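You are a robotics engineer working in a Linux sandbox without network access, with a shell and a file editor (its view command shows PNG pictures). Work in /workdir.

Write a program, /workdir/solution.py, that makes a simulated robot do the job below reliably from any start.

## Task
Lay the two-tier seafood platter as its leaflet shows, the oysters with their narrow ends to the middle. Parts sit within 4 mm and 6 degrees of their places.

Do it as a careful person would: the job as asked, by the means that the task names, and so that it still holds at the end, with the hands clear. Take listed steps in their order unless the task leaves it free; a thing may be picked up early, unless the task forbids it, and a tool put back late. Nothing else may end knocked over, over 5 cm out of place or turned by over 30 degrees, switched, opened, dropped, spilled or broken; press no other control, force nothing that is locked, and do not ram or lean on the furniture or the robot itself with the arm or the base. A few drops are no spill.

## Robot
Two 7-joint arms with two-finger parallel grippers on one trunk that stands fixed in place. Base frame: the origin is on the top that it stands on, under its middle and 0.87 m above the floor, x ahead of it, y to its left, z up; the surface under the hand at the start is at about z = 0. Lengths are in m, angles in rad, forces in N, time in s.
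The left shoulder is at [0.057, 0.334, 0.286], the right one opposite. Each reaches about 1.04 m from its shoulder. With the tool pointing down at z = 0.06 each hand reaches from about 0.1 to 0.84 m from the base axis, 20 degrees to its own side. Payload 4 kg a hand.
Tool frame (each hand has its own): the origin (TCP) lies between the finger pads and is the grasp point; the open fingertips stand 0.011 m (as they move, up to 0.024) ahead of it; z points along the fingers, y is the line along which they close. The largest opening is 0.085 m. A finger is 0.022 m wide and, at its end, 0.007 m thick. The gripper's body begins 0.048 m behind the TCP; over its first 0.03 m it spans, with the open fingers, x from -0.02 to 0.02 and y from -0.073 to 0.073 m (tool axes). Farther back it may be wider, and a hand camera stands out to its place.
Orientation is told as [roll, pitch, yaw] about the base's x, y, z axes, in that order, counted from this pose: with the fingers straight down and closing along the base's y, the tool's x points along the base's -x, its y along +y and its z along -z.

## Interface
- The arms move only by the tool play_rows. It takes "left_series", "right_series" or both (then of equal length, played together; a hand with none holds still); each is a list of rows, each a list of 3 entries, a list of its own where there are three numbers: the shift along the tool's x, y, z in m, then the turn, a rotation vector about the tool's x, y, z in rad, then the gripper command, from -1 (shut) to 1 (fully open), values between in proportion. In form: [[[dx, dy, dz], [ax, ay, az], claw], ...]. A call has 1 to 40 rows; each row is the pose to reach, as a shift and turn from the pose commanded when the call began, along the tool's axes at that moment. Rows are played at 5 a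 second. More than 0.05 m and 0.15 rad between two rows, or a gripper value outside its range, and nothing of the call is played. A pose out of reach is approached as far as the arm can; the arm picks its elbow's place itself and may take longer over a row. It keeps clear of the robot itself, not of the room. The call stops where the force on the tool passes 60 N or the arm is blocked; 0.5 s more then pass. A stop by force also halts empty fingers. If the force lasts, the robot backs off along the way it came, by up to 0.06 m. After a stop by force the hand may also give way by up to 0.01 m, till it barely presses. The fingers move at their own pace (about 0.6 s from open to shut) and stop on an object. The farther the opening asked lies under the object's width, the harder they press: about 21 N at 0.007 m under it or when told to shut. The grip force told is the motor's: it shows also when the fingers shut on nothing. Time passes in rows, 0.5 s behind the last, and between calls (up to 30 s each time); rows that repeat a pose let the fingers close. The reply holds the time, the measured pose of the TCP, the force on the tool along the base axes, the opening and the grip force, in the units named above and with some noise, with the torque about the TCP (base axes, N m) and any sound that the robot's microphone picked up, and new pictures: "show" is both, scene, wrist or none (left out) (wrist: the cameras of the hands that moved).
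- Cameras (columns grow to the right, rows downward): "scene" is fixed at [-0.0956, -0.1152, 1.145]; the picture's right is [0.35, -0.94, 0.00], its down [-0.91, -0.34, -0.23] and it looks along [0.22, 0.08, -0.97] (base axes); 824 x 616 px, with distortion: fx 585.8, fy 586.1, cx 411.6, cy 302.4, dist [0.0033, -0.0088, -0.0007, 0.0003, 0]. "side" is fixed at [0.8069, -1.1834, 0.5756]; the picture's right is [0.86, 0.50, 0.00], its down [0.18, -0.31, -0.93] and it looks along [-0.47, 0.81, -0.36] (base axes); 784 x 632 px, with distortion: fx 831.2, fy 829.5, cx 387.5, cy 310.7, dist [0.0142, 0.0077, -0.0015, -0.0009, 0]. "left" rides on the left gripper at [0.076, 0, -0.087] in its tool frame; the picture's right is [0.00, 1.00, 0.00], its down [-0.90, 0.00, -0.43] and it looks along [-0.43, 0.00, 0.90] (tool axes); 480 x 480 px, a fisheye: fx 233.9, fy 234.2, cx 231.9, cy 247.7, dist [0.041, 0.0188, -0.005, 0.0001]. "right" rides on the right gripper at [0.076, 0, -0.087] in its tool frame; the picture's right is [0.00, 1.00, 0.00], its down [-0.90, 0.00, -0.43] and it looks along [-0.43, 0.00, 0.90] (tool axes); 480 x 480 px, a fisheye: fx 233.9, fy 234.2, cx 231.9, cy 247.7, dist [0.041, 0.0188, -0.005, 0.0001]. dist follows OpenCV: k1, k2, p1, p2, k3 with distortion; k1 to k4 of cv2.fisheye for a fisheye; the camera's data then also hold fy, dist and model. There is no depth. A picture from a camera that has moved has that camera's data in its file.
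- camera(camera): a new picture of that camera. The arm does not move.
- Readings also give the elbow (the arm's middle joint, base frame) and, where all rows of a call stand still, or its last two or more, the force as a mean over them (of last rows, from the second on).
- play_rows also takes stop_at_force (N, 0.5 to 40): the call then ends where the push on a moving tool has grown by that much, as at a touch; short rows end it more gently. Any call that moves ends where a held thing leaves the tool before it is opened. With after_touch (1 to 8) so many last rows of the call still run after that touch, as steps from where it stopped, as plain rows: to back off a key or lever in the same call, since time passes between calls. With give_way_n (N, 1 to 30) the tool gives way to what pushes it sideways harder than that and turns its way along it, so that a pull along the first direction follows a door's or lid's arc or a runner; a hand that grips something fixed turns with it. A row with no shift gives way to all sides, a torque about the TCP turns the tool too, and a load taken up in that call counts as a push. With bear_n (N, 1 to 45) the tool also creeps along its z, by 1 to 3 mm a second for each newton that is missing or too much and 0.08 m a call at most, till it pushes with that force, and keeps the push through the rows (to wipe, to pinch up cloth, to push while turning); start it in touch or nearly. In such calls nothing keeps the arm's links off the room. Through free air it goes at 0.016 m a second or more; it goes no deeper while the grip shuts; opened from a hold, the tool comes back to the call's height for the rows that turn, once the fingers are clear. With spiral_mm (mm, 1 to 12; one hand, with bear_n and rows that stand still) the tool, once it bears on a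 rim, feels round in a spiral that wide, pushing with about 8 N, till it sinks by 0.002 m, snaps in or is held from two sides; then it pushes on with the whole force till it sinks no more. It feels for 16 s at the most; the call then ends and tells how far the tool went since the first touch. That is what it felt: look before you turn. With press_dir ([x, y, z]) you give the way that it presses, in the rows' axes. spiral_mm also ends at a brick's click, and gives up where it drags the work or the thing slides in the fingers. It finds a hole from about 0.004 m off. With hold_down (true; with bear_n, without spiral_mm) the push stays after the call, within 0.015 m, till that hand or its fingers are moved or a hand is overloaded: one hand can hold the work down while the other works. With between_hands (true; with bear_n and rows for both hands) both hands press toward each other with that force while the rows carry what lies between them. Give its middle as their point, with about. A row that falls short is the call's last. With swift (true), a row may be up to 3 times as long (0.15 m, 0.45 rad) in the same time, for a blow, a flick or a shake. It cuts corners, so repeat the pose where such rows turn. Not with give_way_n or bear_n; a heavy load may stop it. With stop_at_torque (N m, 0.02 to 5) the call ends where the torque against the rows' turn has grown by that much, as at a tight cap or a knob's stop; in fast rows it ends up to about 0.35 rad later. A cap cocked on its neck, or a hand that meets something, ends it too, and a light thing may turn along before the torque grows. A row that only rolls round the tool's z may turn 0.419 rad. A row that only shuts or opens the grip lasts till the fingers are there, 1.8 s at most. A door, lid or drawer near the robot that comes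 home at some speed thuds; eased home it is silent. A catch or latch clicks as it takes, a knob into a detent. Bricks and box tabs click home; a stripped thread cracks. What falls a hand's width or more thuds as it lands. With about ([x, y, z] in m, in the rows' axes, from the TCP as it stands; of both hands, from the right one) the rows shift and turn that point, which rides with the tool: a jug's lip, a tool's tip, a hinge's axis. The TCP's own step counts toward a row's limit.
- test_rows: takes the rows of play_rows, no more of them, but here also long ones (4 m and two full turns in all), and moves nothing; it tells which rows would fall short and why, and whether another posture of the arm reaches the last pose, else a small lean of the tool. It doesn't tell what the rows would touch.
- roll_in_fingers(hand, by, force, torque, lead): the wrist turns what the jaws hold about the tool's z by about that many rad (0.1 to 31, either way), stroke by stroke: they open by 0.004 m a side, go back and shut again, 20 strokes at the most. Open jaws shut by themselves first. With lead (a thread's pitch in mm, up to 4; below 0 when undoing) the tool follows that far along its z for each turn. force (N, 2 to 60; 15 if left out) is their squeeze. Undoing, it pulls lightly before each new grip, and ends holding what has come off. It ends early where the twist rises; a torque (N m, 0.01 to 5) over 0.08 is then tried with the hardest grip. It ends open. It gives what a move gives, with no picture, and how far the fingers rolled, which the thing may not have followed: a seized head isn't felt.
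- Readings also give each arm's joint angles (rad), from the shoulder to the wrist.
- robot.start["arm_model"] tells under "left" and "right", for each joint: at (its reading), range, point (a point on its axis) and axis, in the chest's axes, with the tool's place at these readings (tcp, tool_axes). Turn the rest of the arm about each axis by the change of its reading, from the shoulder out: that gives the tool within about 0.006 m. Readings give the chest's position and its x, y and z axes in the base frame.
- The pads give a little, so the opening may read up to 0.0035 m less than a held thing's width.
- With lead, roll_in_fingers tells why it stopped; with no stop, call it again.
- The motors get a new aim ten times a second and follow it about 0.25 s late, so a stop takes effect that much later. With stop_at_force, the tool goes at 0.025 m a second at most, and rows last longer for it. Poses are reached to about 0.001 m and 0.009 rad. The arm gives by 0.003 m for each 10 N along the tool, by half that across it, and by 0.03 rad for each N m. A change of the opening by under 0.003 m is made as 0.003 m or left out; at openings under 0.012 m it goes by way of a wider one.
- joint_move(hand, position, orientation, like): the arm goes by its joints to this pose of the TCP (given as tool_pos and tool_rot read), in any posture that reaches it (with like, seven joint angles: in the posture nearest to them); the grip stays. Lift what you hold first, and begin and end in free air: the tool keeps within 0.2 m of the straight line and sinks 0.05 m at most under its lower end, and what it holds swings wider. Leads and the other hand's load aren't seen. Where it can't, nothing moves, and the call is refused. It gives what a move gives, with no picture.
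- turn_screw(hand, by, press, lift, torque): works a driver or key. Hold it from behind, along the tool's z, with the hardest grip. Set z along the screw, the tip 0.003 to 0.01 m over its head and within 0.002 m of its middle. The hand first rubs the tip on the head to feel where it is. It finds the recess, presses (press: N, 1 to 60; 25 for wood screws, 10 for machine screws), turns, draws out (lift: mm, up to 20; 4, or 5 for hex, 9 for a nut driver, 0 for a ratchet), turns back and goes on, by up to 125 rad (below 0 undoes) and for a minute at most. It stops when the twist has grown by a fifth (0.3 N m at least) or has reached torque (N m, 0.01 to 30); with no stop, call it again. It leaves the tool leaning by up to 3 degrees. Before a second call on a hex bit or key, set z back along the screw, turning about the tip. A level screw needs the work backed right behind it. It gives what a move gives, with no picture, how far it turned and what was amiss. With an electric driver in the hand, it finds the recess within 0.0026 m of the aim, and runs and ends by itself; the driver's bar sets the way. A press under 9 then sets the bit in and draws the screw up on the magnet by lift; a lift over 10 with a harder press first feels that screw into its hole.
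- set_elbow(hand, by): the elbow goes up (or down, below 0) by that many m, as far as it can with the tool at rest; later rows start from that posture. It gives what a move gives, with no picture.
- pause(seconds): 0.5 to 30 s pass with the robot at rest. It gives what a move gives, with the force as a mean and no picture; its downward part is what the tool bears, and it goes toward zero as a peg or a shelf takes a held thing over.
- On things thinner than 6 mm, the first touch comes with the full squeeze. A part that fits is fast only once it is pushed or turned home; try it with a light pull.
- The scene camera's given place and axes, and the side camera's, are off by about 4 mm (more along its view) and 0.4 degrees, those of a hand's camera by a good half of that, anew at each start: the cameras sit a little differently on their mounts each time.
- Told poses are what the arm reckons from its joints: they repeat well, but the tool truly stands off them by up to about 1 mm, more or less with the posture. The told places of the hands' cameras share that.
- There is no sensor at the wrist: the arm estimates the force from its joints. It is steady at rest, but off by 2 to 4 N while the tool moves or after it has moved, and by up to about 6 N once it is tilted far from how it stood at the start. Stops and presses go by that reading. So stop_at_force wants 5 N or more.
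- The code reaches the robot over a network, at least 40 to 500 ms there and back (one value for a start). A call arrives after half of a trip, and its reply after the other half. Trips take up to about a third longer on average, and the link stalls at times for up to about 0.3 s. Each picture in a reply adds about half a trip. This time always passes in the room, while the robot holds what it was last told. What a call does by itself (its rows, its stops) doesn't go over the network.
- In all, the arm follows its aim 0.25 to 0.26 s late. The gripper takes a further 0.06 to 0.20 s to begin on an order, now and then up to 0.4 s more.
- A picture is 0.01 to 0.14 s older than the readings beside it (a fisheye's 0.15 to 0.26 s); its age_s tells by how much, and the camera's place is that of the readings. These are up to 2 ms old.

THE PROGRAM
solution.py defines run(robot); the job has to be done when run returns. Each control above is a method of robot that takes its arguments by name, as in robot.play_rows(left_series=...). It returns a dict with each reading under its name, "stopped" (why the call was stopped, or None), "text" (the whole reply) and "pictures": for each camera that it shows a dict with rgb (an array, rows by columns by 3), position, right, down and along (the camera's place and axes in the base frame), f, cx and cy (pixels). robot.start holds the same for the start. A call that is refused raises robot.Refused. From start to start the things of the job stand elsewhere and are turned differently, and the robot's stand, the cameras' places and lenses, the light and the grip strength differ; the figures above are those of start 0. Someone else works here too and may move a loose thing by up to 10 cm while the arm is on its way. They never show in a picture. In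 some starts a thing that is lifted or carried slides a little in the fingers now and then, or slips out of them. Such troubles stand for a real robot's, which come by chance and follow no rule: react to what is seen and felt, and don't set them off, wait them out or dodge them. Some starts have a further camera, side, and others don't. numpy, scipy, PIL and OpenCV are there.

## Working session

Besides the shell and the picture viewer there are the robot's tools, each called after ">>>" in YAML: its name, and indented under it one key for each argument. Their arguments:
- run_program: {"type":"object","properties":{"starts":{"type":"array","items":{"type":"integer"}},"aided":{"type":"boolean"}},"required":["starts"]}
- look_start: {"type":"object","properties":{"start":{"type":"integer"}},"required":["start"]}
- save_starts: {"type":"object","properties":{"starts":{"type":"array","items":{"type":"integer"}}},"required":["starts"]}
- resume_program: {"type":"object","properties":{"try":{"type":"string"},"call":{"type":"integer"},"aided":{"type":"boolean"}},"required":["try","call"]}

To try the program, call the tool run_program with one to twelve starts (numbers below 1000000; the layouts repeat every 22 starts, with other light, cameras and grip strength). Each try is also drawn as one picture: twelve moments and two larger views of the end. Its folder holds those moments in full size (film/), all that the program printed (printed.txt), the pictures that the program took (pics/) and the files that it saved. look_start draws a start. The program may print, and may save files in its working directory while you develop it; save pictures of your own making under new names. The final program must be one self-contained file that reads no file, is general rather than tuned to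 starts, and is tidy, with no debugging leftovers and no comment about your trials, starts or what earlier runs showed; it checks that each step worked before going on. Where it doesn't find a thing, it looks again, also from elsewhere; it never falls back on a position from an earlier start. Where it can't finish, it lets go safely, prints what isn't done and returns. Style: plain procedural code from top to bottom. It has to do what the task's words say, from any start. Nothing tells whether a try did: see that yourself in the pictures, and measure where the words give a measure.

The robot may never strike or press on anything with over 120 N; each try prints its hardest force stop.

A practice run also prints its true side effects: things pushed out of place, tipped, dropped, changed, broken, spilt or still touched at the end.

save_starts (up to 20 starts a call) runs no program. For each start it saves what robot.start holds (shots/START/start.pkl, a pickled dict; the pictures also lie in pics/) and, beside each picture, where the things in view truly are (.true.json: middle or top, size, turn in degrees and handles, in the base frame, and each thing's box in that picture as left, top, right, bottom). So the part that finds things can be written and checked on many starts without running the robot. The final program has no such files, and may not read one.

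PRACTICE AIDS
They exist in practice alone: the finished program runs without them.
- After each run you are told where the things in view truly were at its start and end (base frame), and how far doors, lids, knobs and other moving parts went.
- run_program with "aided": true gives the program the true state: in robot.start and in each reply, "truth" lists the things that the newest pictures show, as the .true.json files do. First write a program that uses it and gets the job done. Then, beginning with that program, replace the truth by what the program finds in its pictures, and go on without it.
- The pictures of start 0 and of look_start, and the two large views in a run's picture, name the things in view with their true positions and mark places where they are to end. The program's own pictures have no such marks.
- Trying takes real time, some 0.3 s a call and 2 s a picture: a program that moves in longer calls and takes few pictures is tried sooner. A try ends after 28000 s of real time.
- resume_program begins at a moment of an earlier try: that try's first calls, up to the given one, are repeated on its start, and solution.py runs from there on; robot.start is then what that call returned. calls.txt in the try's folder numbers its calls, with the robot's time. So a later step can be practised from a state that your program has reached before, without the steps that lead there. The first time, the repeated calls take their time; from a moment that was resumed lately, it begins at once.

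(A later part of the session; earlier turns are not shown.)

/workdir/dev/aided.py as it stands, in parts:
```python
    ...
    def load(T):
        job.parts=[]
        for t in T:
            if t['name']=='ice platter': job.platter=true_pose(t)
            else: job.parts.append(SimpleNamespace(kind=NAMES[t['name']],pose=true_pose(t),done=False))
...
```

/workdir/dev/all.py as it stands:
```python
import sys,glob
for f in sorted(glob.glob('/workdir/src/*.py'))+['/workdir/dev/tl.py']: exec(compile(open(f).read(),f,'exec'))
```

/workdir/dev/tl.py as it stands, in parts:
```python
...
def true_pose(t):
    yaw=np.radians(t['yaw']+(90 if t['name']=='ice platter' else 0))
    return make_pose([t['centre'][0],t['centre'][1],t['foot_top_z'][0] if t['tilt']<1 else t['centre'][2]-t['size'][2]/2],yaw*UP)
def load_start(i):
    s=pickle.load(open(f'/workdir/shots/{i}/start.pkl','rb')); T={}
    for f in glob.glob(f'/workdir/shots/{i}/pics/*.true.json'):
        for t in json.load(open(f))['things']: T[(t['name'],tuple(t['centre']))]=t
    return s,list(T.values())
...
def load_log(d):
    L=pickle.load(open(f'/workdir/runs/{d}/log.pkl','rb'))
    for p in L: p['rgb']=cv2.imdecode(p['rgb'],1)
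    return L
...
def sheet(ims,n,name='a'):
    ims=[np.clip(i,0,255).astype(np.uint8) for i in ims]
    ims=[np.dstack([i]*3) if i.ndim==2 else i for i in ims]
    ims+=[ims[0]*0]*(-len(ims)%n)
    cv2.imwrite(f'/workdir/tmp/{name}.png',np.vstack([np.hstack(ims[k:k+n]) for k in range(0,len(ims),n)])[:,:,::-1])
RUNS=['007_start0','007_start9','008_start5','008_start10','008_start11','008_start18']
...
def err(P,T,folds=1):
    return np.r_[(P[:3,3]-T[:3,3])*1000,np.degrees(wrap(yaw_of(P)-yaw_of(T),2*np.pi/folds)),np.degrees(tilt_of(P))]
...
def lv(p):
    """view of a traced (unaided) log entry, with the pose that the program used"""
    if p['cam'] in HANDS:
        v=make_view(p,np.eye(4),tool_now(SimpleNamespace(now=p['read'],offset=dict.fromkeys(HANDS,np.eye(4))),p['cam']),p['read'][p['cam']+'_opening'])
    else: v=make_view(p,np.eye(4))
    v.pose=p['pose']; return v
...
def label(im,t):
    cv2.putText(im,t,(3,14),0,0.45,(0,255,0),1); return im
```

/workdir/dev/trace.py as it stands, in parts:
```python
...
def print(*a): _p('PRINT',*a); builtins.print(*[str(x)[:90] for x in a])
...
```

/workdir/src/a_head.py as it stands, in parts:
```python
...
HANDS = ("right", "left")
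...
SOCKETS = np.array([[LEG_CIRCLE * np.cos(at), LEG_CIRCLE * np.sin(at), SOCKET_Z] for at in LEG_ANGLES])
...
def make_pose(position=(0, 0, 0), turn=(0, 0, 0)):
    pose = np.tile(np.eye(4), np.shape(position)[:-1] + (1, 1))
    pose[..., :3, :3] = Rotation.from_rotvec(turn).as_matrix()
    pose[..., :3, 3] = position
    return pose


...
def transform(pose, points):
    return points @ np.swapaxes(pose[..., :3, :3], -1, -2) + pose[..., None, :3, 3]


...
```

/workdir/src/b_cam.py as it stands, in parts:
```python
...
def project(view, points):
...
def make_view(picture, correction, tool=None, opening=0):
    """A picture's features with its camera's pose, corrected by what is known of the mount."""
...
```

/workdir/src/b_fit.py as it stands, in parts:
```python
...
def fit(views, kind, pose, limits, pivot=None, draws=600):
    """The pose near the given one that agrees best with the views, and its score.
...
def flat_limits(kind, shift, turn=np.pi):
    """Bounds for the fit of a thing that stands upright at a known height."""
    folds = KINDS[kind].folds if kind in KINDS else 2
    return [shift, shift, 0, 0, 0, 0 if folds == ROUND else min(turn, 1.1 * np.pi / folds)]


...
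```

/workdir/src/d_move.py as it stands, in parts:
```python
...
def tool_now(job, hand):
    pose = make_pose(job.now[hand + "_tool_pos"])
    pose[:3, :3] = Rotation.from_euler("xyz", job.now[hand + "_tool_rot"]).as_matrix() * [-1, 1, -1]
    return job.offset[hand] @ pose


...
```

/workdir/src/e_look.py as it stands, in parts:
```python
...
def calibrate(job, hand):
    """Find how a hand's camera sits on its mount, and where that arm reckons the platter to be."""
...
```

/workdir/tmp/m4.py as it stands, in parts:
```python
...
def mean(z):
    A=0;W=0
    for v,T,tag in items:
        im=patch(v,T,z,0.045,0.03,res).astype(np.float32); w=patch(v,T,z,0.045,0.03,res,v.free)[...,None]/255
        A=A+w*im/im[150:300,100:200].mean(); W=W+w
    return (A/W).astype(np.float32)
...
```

View /workdir/tmp/a.png

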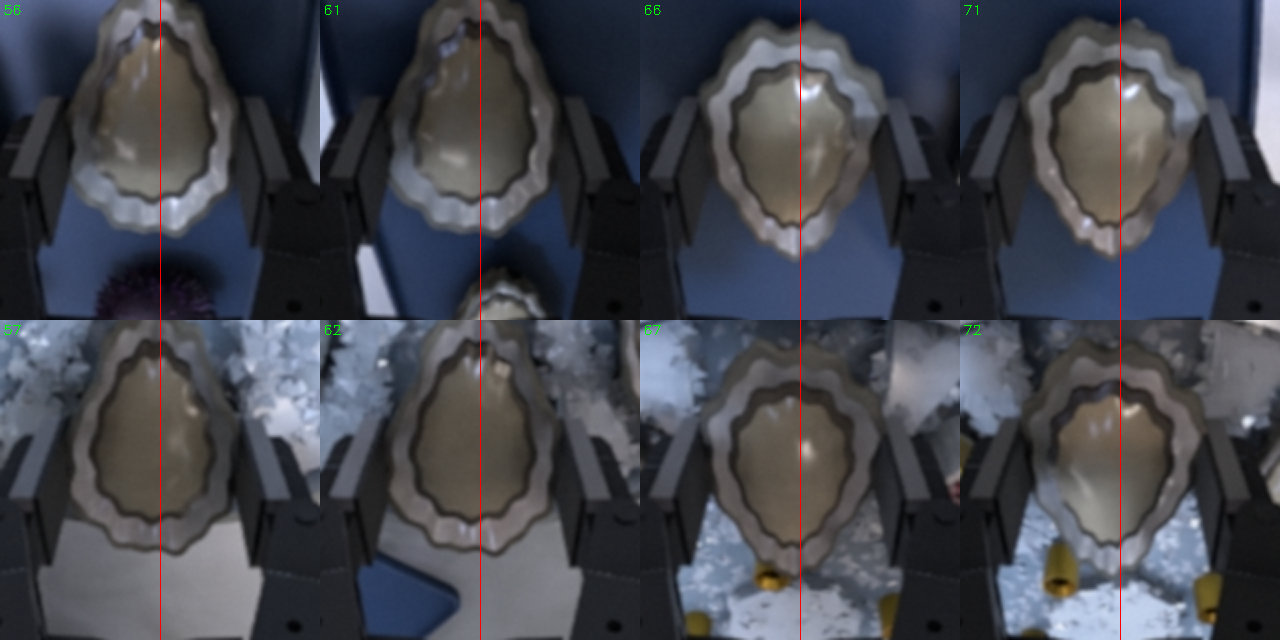

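```bash
cd /workdir && cat > tmp/w1.py <<'EOF'
exec(open('/workdir/dev/all.py').read())
L=load_log('009_start3')
def tool(p): return tool_now(SimpleNamespace(now=p['read'],offset=dict.fromkeys(HANDS,np.eye(4))),p['cam'])
for i in [4,5,6,7,8,9,10,11,26,27,55,56,57,58,61,62,66,67,71,72]:
    p=L[i]; T=tool(p); v=make_view(p,np.eye(4)); R=np.linalg.inv(T)@v.told
    print(i,p['cam'],p['tag'],R[:3,3]*1000,np.degrees(Rotation.from_matrix(R[:3,:3]).as_rotvec()),p['read'][p['cam']+'_tool_rot'],p['position'],p['right'])
EOF
python3 tmp/w1.py
```

```text
4 left sight_sockets [ 74.892   0.971 -86.916] [-19.976 -20.001  88.348] [0.003, 0.257, -2.856] [ 0.344 -0.156  0.312] [ 0.281 -0.96   0.003]
5 left sight_sockets [ 74.649   1.087 -86.469] [-19.884 -20.039  88.313] [0.002, 0.249, -2.854] [ 0.334 -0.159  0.193] [ 0.284 -0.959  0.   ]
6 left sight_sockets [ 76.75   -0.989 -85.983] [-20.109 -19.902  88.362] [-0.002, 0.25, 0.682] [ 0.299 -0.18   0.312] [-0.631  0.776  0.   ]
7 left sight_sockets [ 76.79   -0.34  -86.128] [-20.042 -19.978  88.37 ] [0.004, 0.251, 0.691] [ 0.308 -0.173  0.192] [-0.637  0.771  0.005]
8 right sight_sockets [ 75.423   1.711 -86.784] [-19.921 -20.001  88.402] [0.0, 0.253, -1.204] [ 0.316 -0.138  0.312] [ 0.934  0.358 -0.001]
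9 right sight_sockets [ 76.214   1.4   -86.909] [-19.933 -19.969  88.331] [0.0, 0.245, -1.213] [ 0.319 -0.149  0.193] [ 0.936  0.351 -0.   ]
10 right sight_sockets [ 75.709  -1.569 -86.913] [-20.032 -20.085  88.401] [-0.005, 0.251, 2.337] [ 0.342 -0.181  0.313] [-0.72  -0.694 -0.005]
11 right sight_sockets [ 75.286  -1.552 -86.715] [-19.977 -20.082  88.379] [-0.002, 0.251, 2.328] [ 0.334 -0.174  0.193] [-0.727 -0.687 -0.003]
26 right take_hold [ 77.116   0.564 -86.35 ] [-19.986 -20.009  88.409] [-0.002, 0.463, -1.833] [ 0.214 -0.432  0.148] [ 0.966 -0.259 -0.002]
27 right carry [ 76.836   0.953 -86.323] [-19.957 -20.008  88.427] [-0.002, 0.468, -1.813] [ 0.392 -0.045  0.183] [ 0.971 -0.24  -0.003]
55 left take_hold [ 76.159  -1.474 -86.482] [-20.031 -19.854  88.408] [0.0, -0.005, 0.033] [0.266 0.221 0.165] [-0.033  1.     0.002]
56 left take_hold [ 76.186  -1.282 -86.345] [-20.041 -19.918  88.359] [-0.002, 0.002, 0.042] [0.266 0.222 0.121] [-0.043  0.999 -0.001]
57 left carry [ 75.429   1.637 -86.405] [-19.927 -20.078  88.383] [-0.003, 0.0, 2.85] [ 0.28  -0.148  0.152] [-0.288 -0.958 -0.005]
58 left move_part [ 75.589   1.652 -86.076] [-19.991 -20.144  88.338] [0.002, -0.005, 2.873] [ 0.282 -0.146  0.177] [-0.265 -0.964  0.   ]
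61 left take_hold [ 76.106  -1.452 -86.94 ] [-19.97  -19.864  88.354] [0.003, -0.007, -0.051] [0.166 0.079 0.12 ] [0.05  0.999 0.004]
62 left carry [ 76.199   1.274 -86.829] [-20.081 -19.982  88.388] [0.0, -0.003, 2.215] [ 0.295 -0.128  0.152] [-0.8   -0.601  0.001]
66 left take_hold [ 74.844   1.219 -86.597] [-19.948 -20.032  88.426] [0.003, 0.0, -3.019] [0.418 0.163 0.121] [ 0.121 -0.993  0.002]
67 left carry [ 76.761   1.029 -86.494] [-20.094 -20.082  88.304] [0.0, 0.004, 2.222] [ 0.439 -0.315  0.152] [-0.795 -0.607 -0.   ]
71 left take_hold [ 75.303   1.405 -86.629] [-19.931 -20.039  88.42 ] [-0.003, 0.005, 3.093] [0.42  0.076 0.121] [-0.05  -0.999 -0.004]
72 left carry [ 76.568  -0.991 -86.526] [-20.023 -19.883  88.359] [0.002, 0.001, 0.333] [ 0.138 -0.223  0.153] [-0.328  0.945  0.003]
```

```bash
cd /workdir && grep calibrate runs/009*/out.txt; cat > tmp/w1.py <<'EOF'
exec(open('/workdir/dev/all.py').read())
def tool(p): return tool_now(SimpleNamespace(now=p['read'],offset=dict.fromkeys(HANDS,np.eye(4))),p['cam'])
C=pickle.load(open('tmp/corr.pkl','rb'))
np.set_printoptions(precision=2)
for d in RUNS+['009_start0','009_start1','009_start3']:
    L=pickle.load(open(f'/workdir/runs/{d}/log.pkl','rb'))
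    for h in ('left','right'):
        A=[];b=[];Rs=[]
        for p in L:
            if p['cam']!=h: continue
            T=tool(p); A.append(np.c_[T[:3,:3],np.eye(3)][:2][:,[0,1,3,4]]); b.append((np.array(p['position'])-T[:3,3]-T[:3,:3]@[.076,0,-.087])[:2])
            Rs.append((np.array(p['position'])-T[:3,3]-T[:3,:3]@[.076,0,-.087])[2])
        A=np.vstack(A);b=np.concatenate(b)*1000; x=np.linalg.lstsq(A,b,rcond=None)[0]
        s=''
        if d in C:
            t=[t for t in L[0]['truth'] if t['name']=='ice platter'][0]
            s=f"reckoned-true {(C[d][1][h][:3,3]-true_pose(t)[:3,3])*1000} mount {C[d][0][h][:3,3]*1000}"
        print(d,h,'tool part',x[:2],'world part',np.r_[x[2:],np.mean(Rs)*1000],'res %.2f'%(A@x-b).std(),s)
EOF
python3 tmp/w1.py
```

```text
runs/009_start0/out.txt:  41.9 calibrate left (358.8,47.1,-0.5 y-1.7 t0.0) mount [-0.173 -2.669 -1.587]
runs/009_start0/out.txt:  74.3 calibrate right (356.5,46.2,0.1 y-2.2 t0.0) mount [-2.897  0.3   -0.064]
runs/009_start1/out.txt:  33.2 calibrate left (377.6,67.7,-0.0 y-0.3 t0.0) mount [-0.686 -0.318 -0.13 ]
runs/009_start1/out.txt:  65.0 calibrate right (376.7,64.6,-1.1 y-0.5 t0.0) mount [-1.316  2.271 -2.172]
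runs/009_start3/out.txt:  52.4 calibrate left (322.1,-159.4,-1.2 y1.2 t0.0) mount [ 2.816  1.907 -2.385]
runs/009_start3/out.txt:  86.2 calibrate right (323.8,-156.4,0.0 y1.4 t0.0) mount [0.468 0.586 0.205]
007_start0 left tool part [-0.25  0.01] world part [ 1.07  0.46 -0.51] res 0.16 reckoned-true [ 0.91  0.06 -0.11] mount [ 0.16 -3.08 -0.87]
007_start0 right tool part [-0.31  0.03] world part [-1.32 -0.06 -0.2 ] res 0.16 reckoned-true [-1.3  -0.1   0.45] mount [-1.71 -0.5   0.93]
007_start9 left tool part [-0.3  -0.01] world part [ 1.02  0.32 -0.46] res 0.15 reckoned-true [0.76 0.4  0.13] mount [ 1.41 -0.06  0.33]
007_start9 right tool part [-0.26  0.02] world part [-1.24  0.01 -0.11] res 0.19 reckoned-true [-1.82 -0.02  0.04] mount [-0.19  1.56  0.41]
008_start5 left tool part [-0.28 -0.04] world part [ 0.03  1.04 -0.41] res 0.17 reckoned-true [-0.39  1.45  0.26] mount [-0.77 -0.54  0.43]
008_start5 right tool part [-0.32  0.04] world part [-0.41 -1.1  -0.1 ] res 0.15 reckoned-true [-0.77 -1.48  1.09] mount [ 1.03 -1.21  2.22]
008_start10 left tool part [-0.32  0.03] world part [-1.21  0.25 -0.52] res 0.15 reckoned-true [-1.74 -0.04 -0.06] mount [ 0.71 -0.95 -0.37]
008_start10 right tool part [-0.31  0.01] world part [ 1.24 -0.77 -0.18] res 0.17 reckoned-true [ 1.68 -0.75  1.  ] mount [0.5  0.36 2.3 ]
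008_start11 left tool part [-0.3  -0.01] world part [ 0.14 -1.22 -0.52] res 0.18 reckoned-true [-0.5  -2.3   0.82] mount [-0.58  0.65  2.12]
008_start11 right tool part [-0.26 -0.01] world part [ 0.31  1.39 -0.09] res 0.17 reckoned-true [-0.18  1.45 -0.28] mount [ 1.63  1.71 -0.32]
008_start18 left tool part [-0.28  0.06] world part [-0.26 -1.34 -0.54] res 0.16 reckoned-true [ 0.12 -2.47  0.34] mount [-1.66  2.11  1.19]
008_start18 right tool part [-0.33 -0.03] world part [ 0.8   1.35 -0.19] res 0.18 reckoned-true [0.65 1.18 0.58] mount [0.98 0.07 1.34]
009_start0 left tool part [-0.32  0.01] world part [ 1.04  0.43 -0.48] res 0.17 
009_start0 right tool part [-0.31  0.09] world part [-1.36 -0.15 -0.15] res 0.18 
009_start1 left tool part [-0.32 -0.03] world part [-0.05  1.47 -0.66] res 0.19 
009_start1 right tool part [-0.31 -0.02] world part [-0.51 -1.66 -0.2 ] res 0.16 
009_start3 left tool part [-0.34 -0.01] world part [-0.51 -1.32 -0.57] res 0.18 
009_start3 right tool part [-0.36  0.01] world part [ 1.07  1.2  -0.16] res 0.16 
```

```bash
cd /workdir && cat > tmp/w4.py <<'EOF'
exec(open('/workdir/dev/all.py').read())
def tool(p): return tool_now(SimpleNamespace(now=p['read'],offset=dict.fromkeys(HANDS,np.eye(4))),p['cam'])
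np.set_printoptions(precision=2)
for d,n in (('009_start0',0),('009_start1',1),('009_start3',3)):
    L=pickle.load(open(f'/workdir/runs/{d}/log.pkl','rb'))[:14]
    T=true_pose([t for t in load_start(n)[1] if t['name']=='ice platter'][0])
    for p in L: p['rgb']=cv2.imdecode(p['rgb'],1)
    for h in ('left','right'):
      p0=[p for p in L if p['cam']==h][0]; nominal=np.linalg.inv(tool(p0))@make_view(p0,np.eye(4)).told
      for mode in (0,1):
        job=SimpleNamespace(platter=T); S=[]
        for p in L:
            if p['cam']==h and p['tag']=='sight_sockets':
                v=lv(p)
                if mode: v.told=tool(p)@nominal
                v.pose=v.told
                P,s=fit([v],'platter',T,flat_limits('platter',.008,.03))
                for socket in SOCKETS:
                    pose, score = fit([v], "socket", P @ make_pose(socket), [0.003, 0.003, 0, 0, 0, 0])
                    if score>.5: S.append((v,socket,project(v,pose[:3,3])))
        sight_sockets=lambda job,hand:S
        P,m=calibrate(job,h)
        r=np.array([project(v,transform(P,so)[0])-px for v,so,px in S])
        print(d,h,mode,err(P,T),'res %.2f'%r.std(),m[:3,3]*1000,len(S))
EOF
python3 tmp/w4.py
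```

```text
009_start0 left 0 [ 0.76  0.12 -0.47  0.26  0.  ] res 0.17 [-0.16 -2.67 -1.6 ] 16
009_start0 left 1 [-0.12 -0.46 -0.47  0.18  0.  ] res 0.16 [-0.54 -3.67 -1.93] 16
009_start0 right 0 [-1.52 -0.82  0.08 -0.22  0.  ] res 0.54 [-2.9   0.31 -0.08] 16
009_start0 right 1 [ 0.04 -0.28  0.12 -0.24  0.  ] res 0.51 [-2.36  1.29  0.28] 16
009_start1 left 0 [-0.38  0.66 -0.03 -0.31  0.  ] res 0.24 [-0.67 -0.33 -0.14] 16
009_start1 left 1 [-0.37 -0.6   0.02 -0.25  0.  ] res 0.25 [-2.08  0.01 -0.02] 16
009_start1 right 0 [-1.34 -2.35 -1.11 -0.53  0.  ] res 0.36 [-1.31  2.27 -2.17] 16
009_start1 right 1 [-0.82 -0.51 -1.05 -0.56  0.  ] res 0.38 [ 0.16  3.05 -1.95] 16
009_start3 left 0 [-0.91 -1.42 -1.21  0.25  0.  ] res 0.16 [ 2.81  1.9  -2.36] 16
009_start3 left 1 [-0.27 -0.44 -1.18  0.24  0.  ] res 0.21 [ 4.15  2.54 -2.14] 16
009_start3 right 0 [0.82 1.58 0.03 0.4  0.  ] res 0.18 [0.46 0.59 0.2 ] 16
009_start3 right 1 [-0.28  0.34 -0.06  0.38  0.  ] res 0.17 [-0.73 -0.42 -0.29] 16
```

```bash
cd /workdir && grep sightings runs/009_start3/out.txt | awk '$1>=140 && $1<180' | grep -o "lemon:[^ ]*" | tr '\n' ' '; cat > tmp/w1.py <<'EOF'
exec(open('/workdir/dev/all.py').read())
L=load_log('009_start3')
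sheet([label(L[i]['rgb'].copy(),str(i)) for i in (16,17,18,19,20,21)],3)
EOF
python3 tmp/w1.py
```

```text
lemon:0.73(400.8,-583.8,0.0 lemon:0.42(205.7,-457.0,0.0 lemon:0.76(400.6,-584.0,0.0 lemon:0.43(205.3,-456.5,0.0 lemon:0.59(205.5,-456.4,0.0 lemon:0.51(395.3,-566.1,0.0 
```

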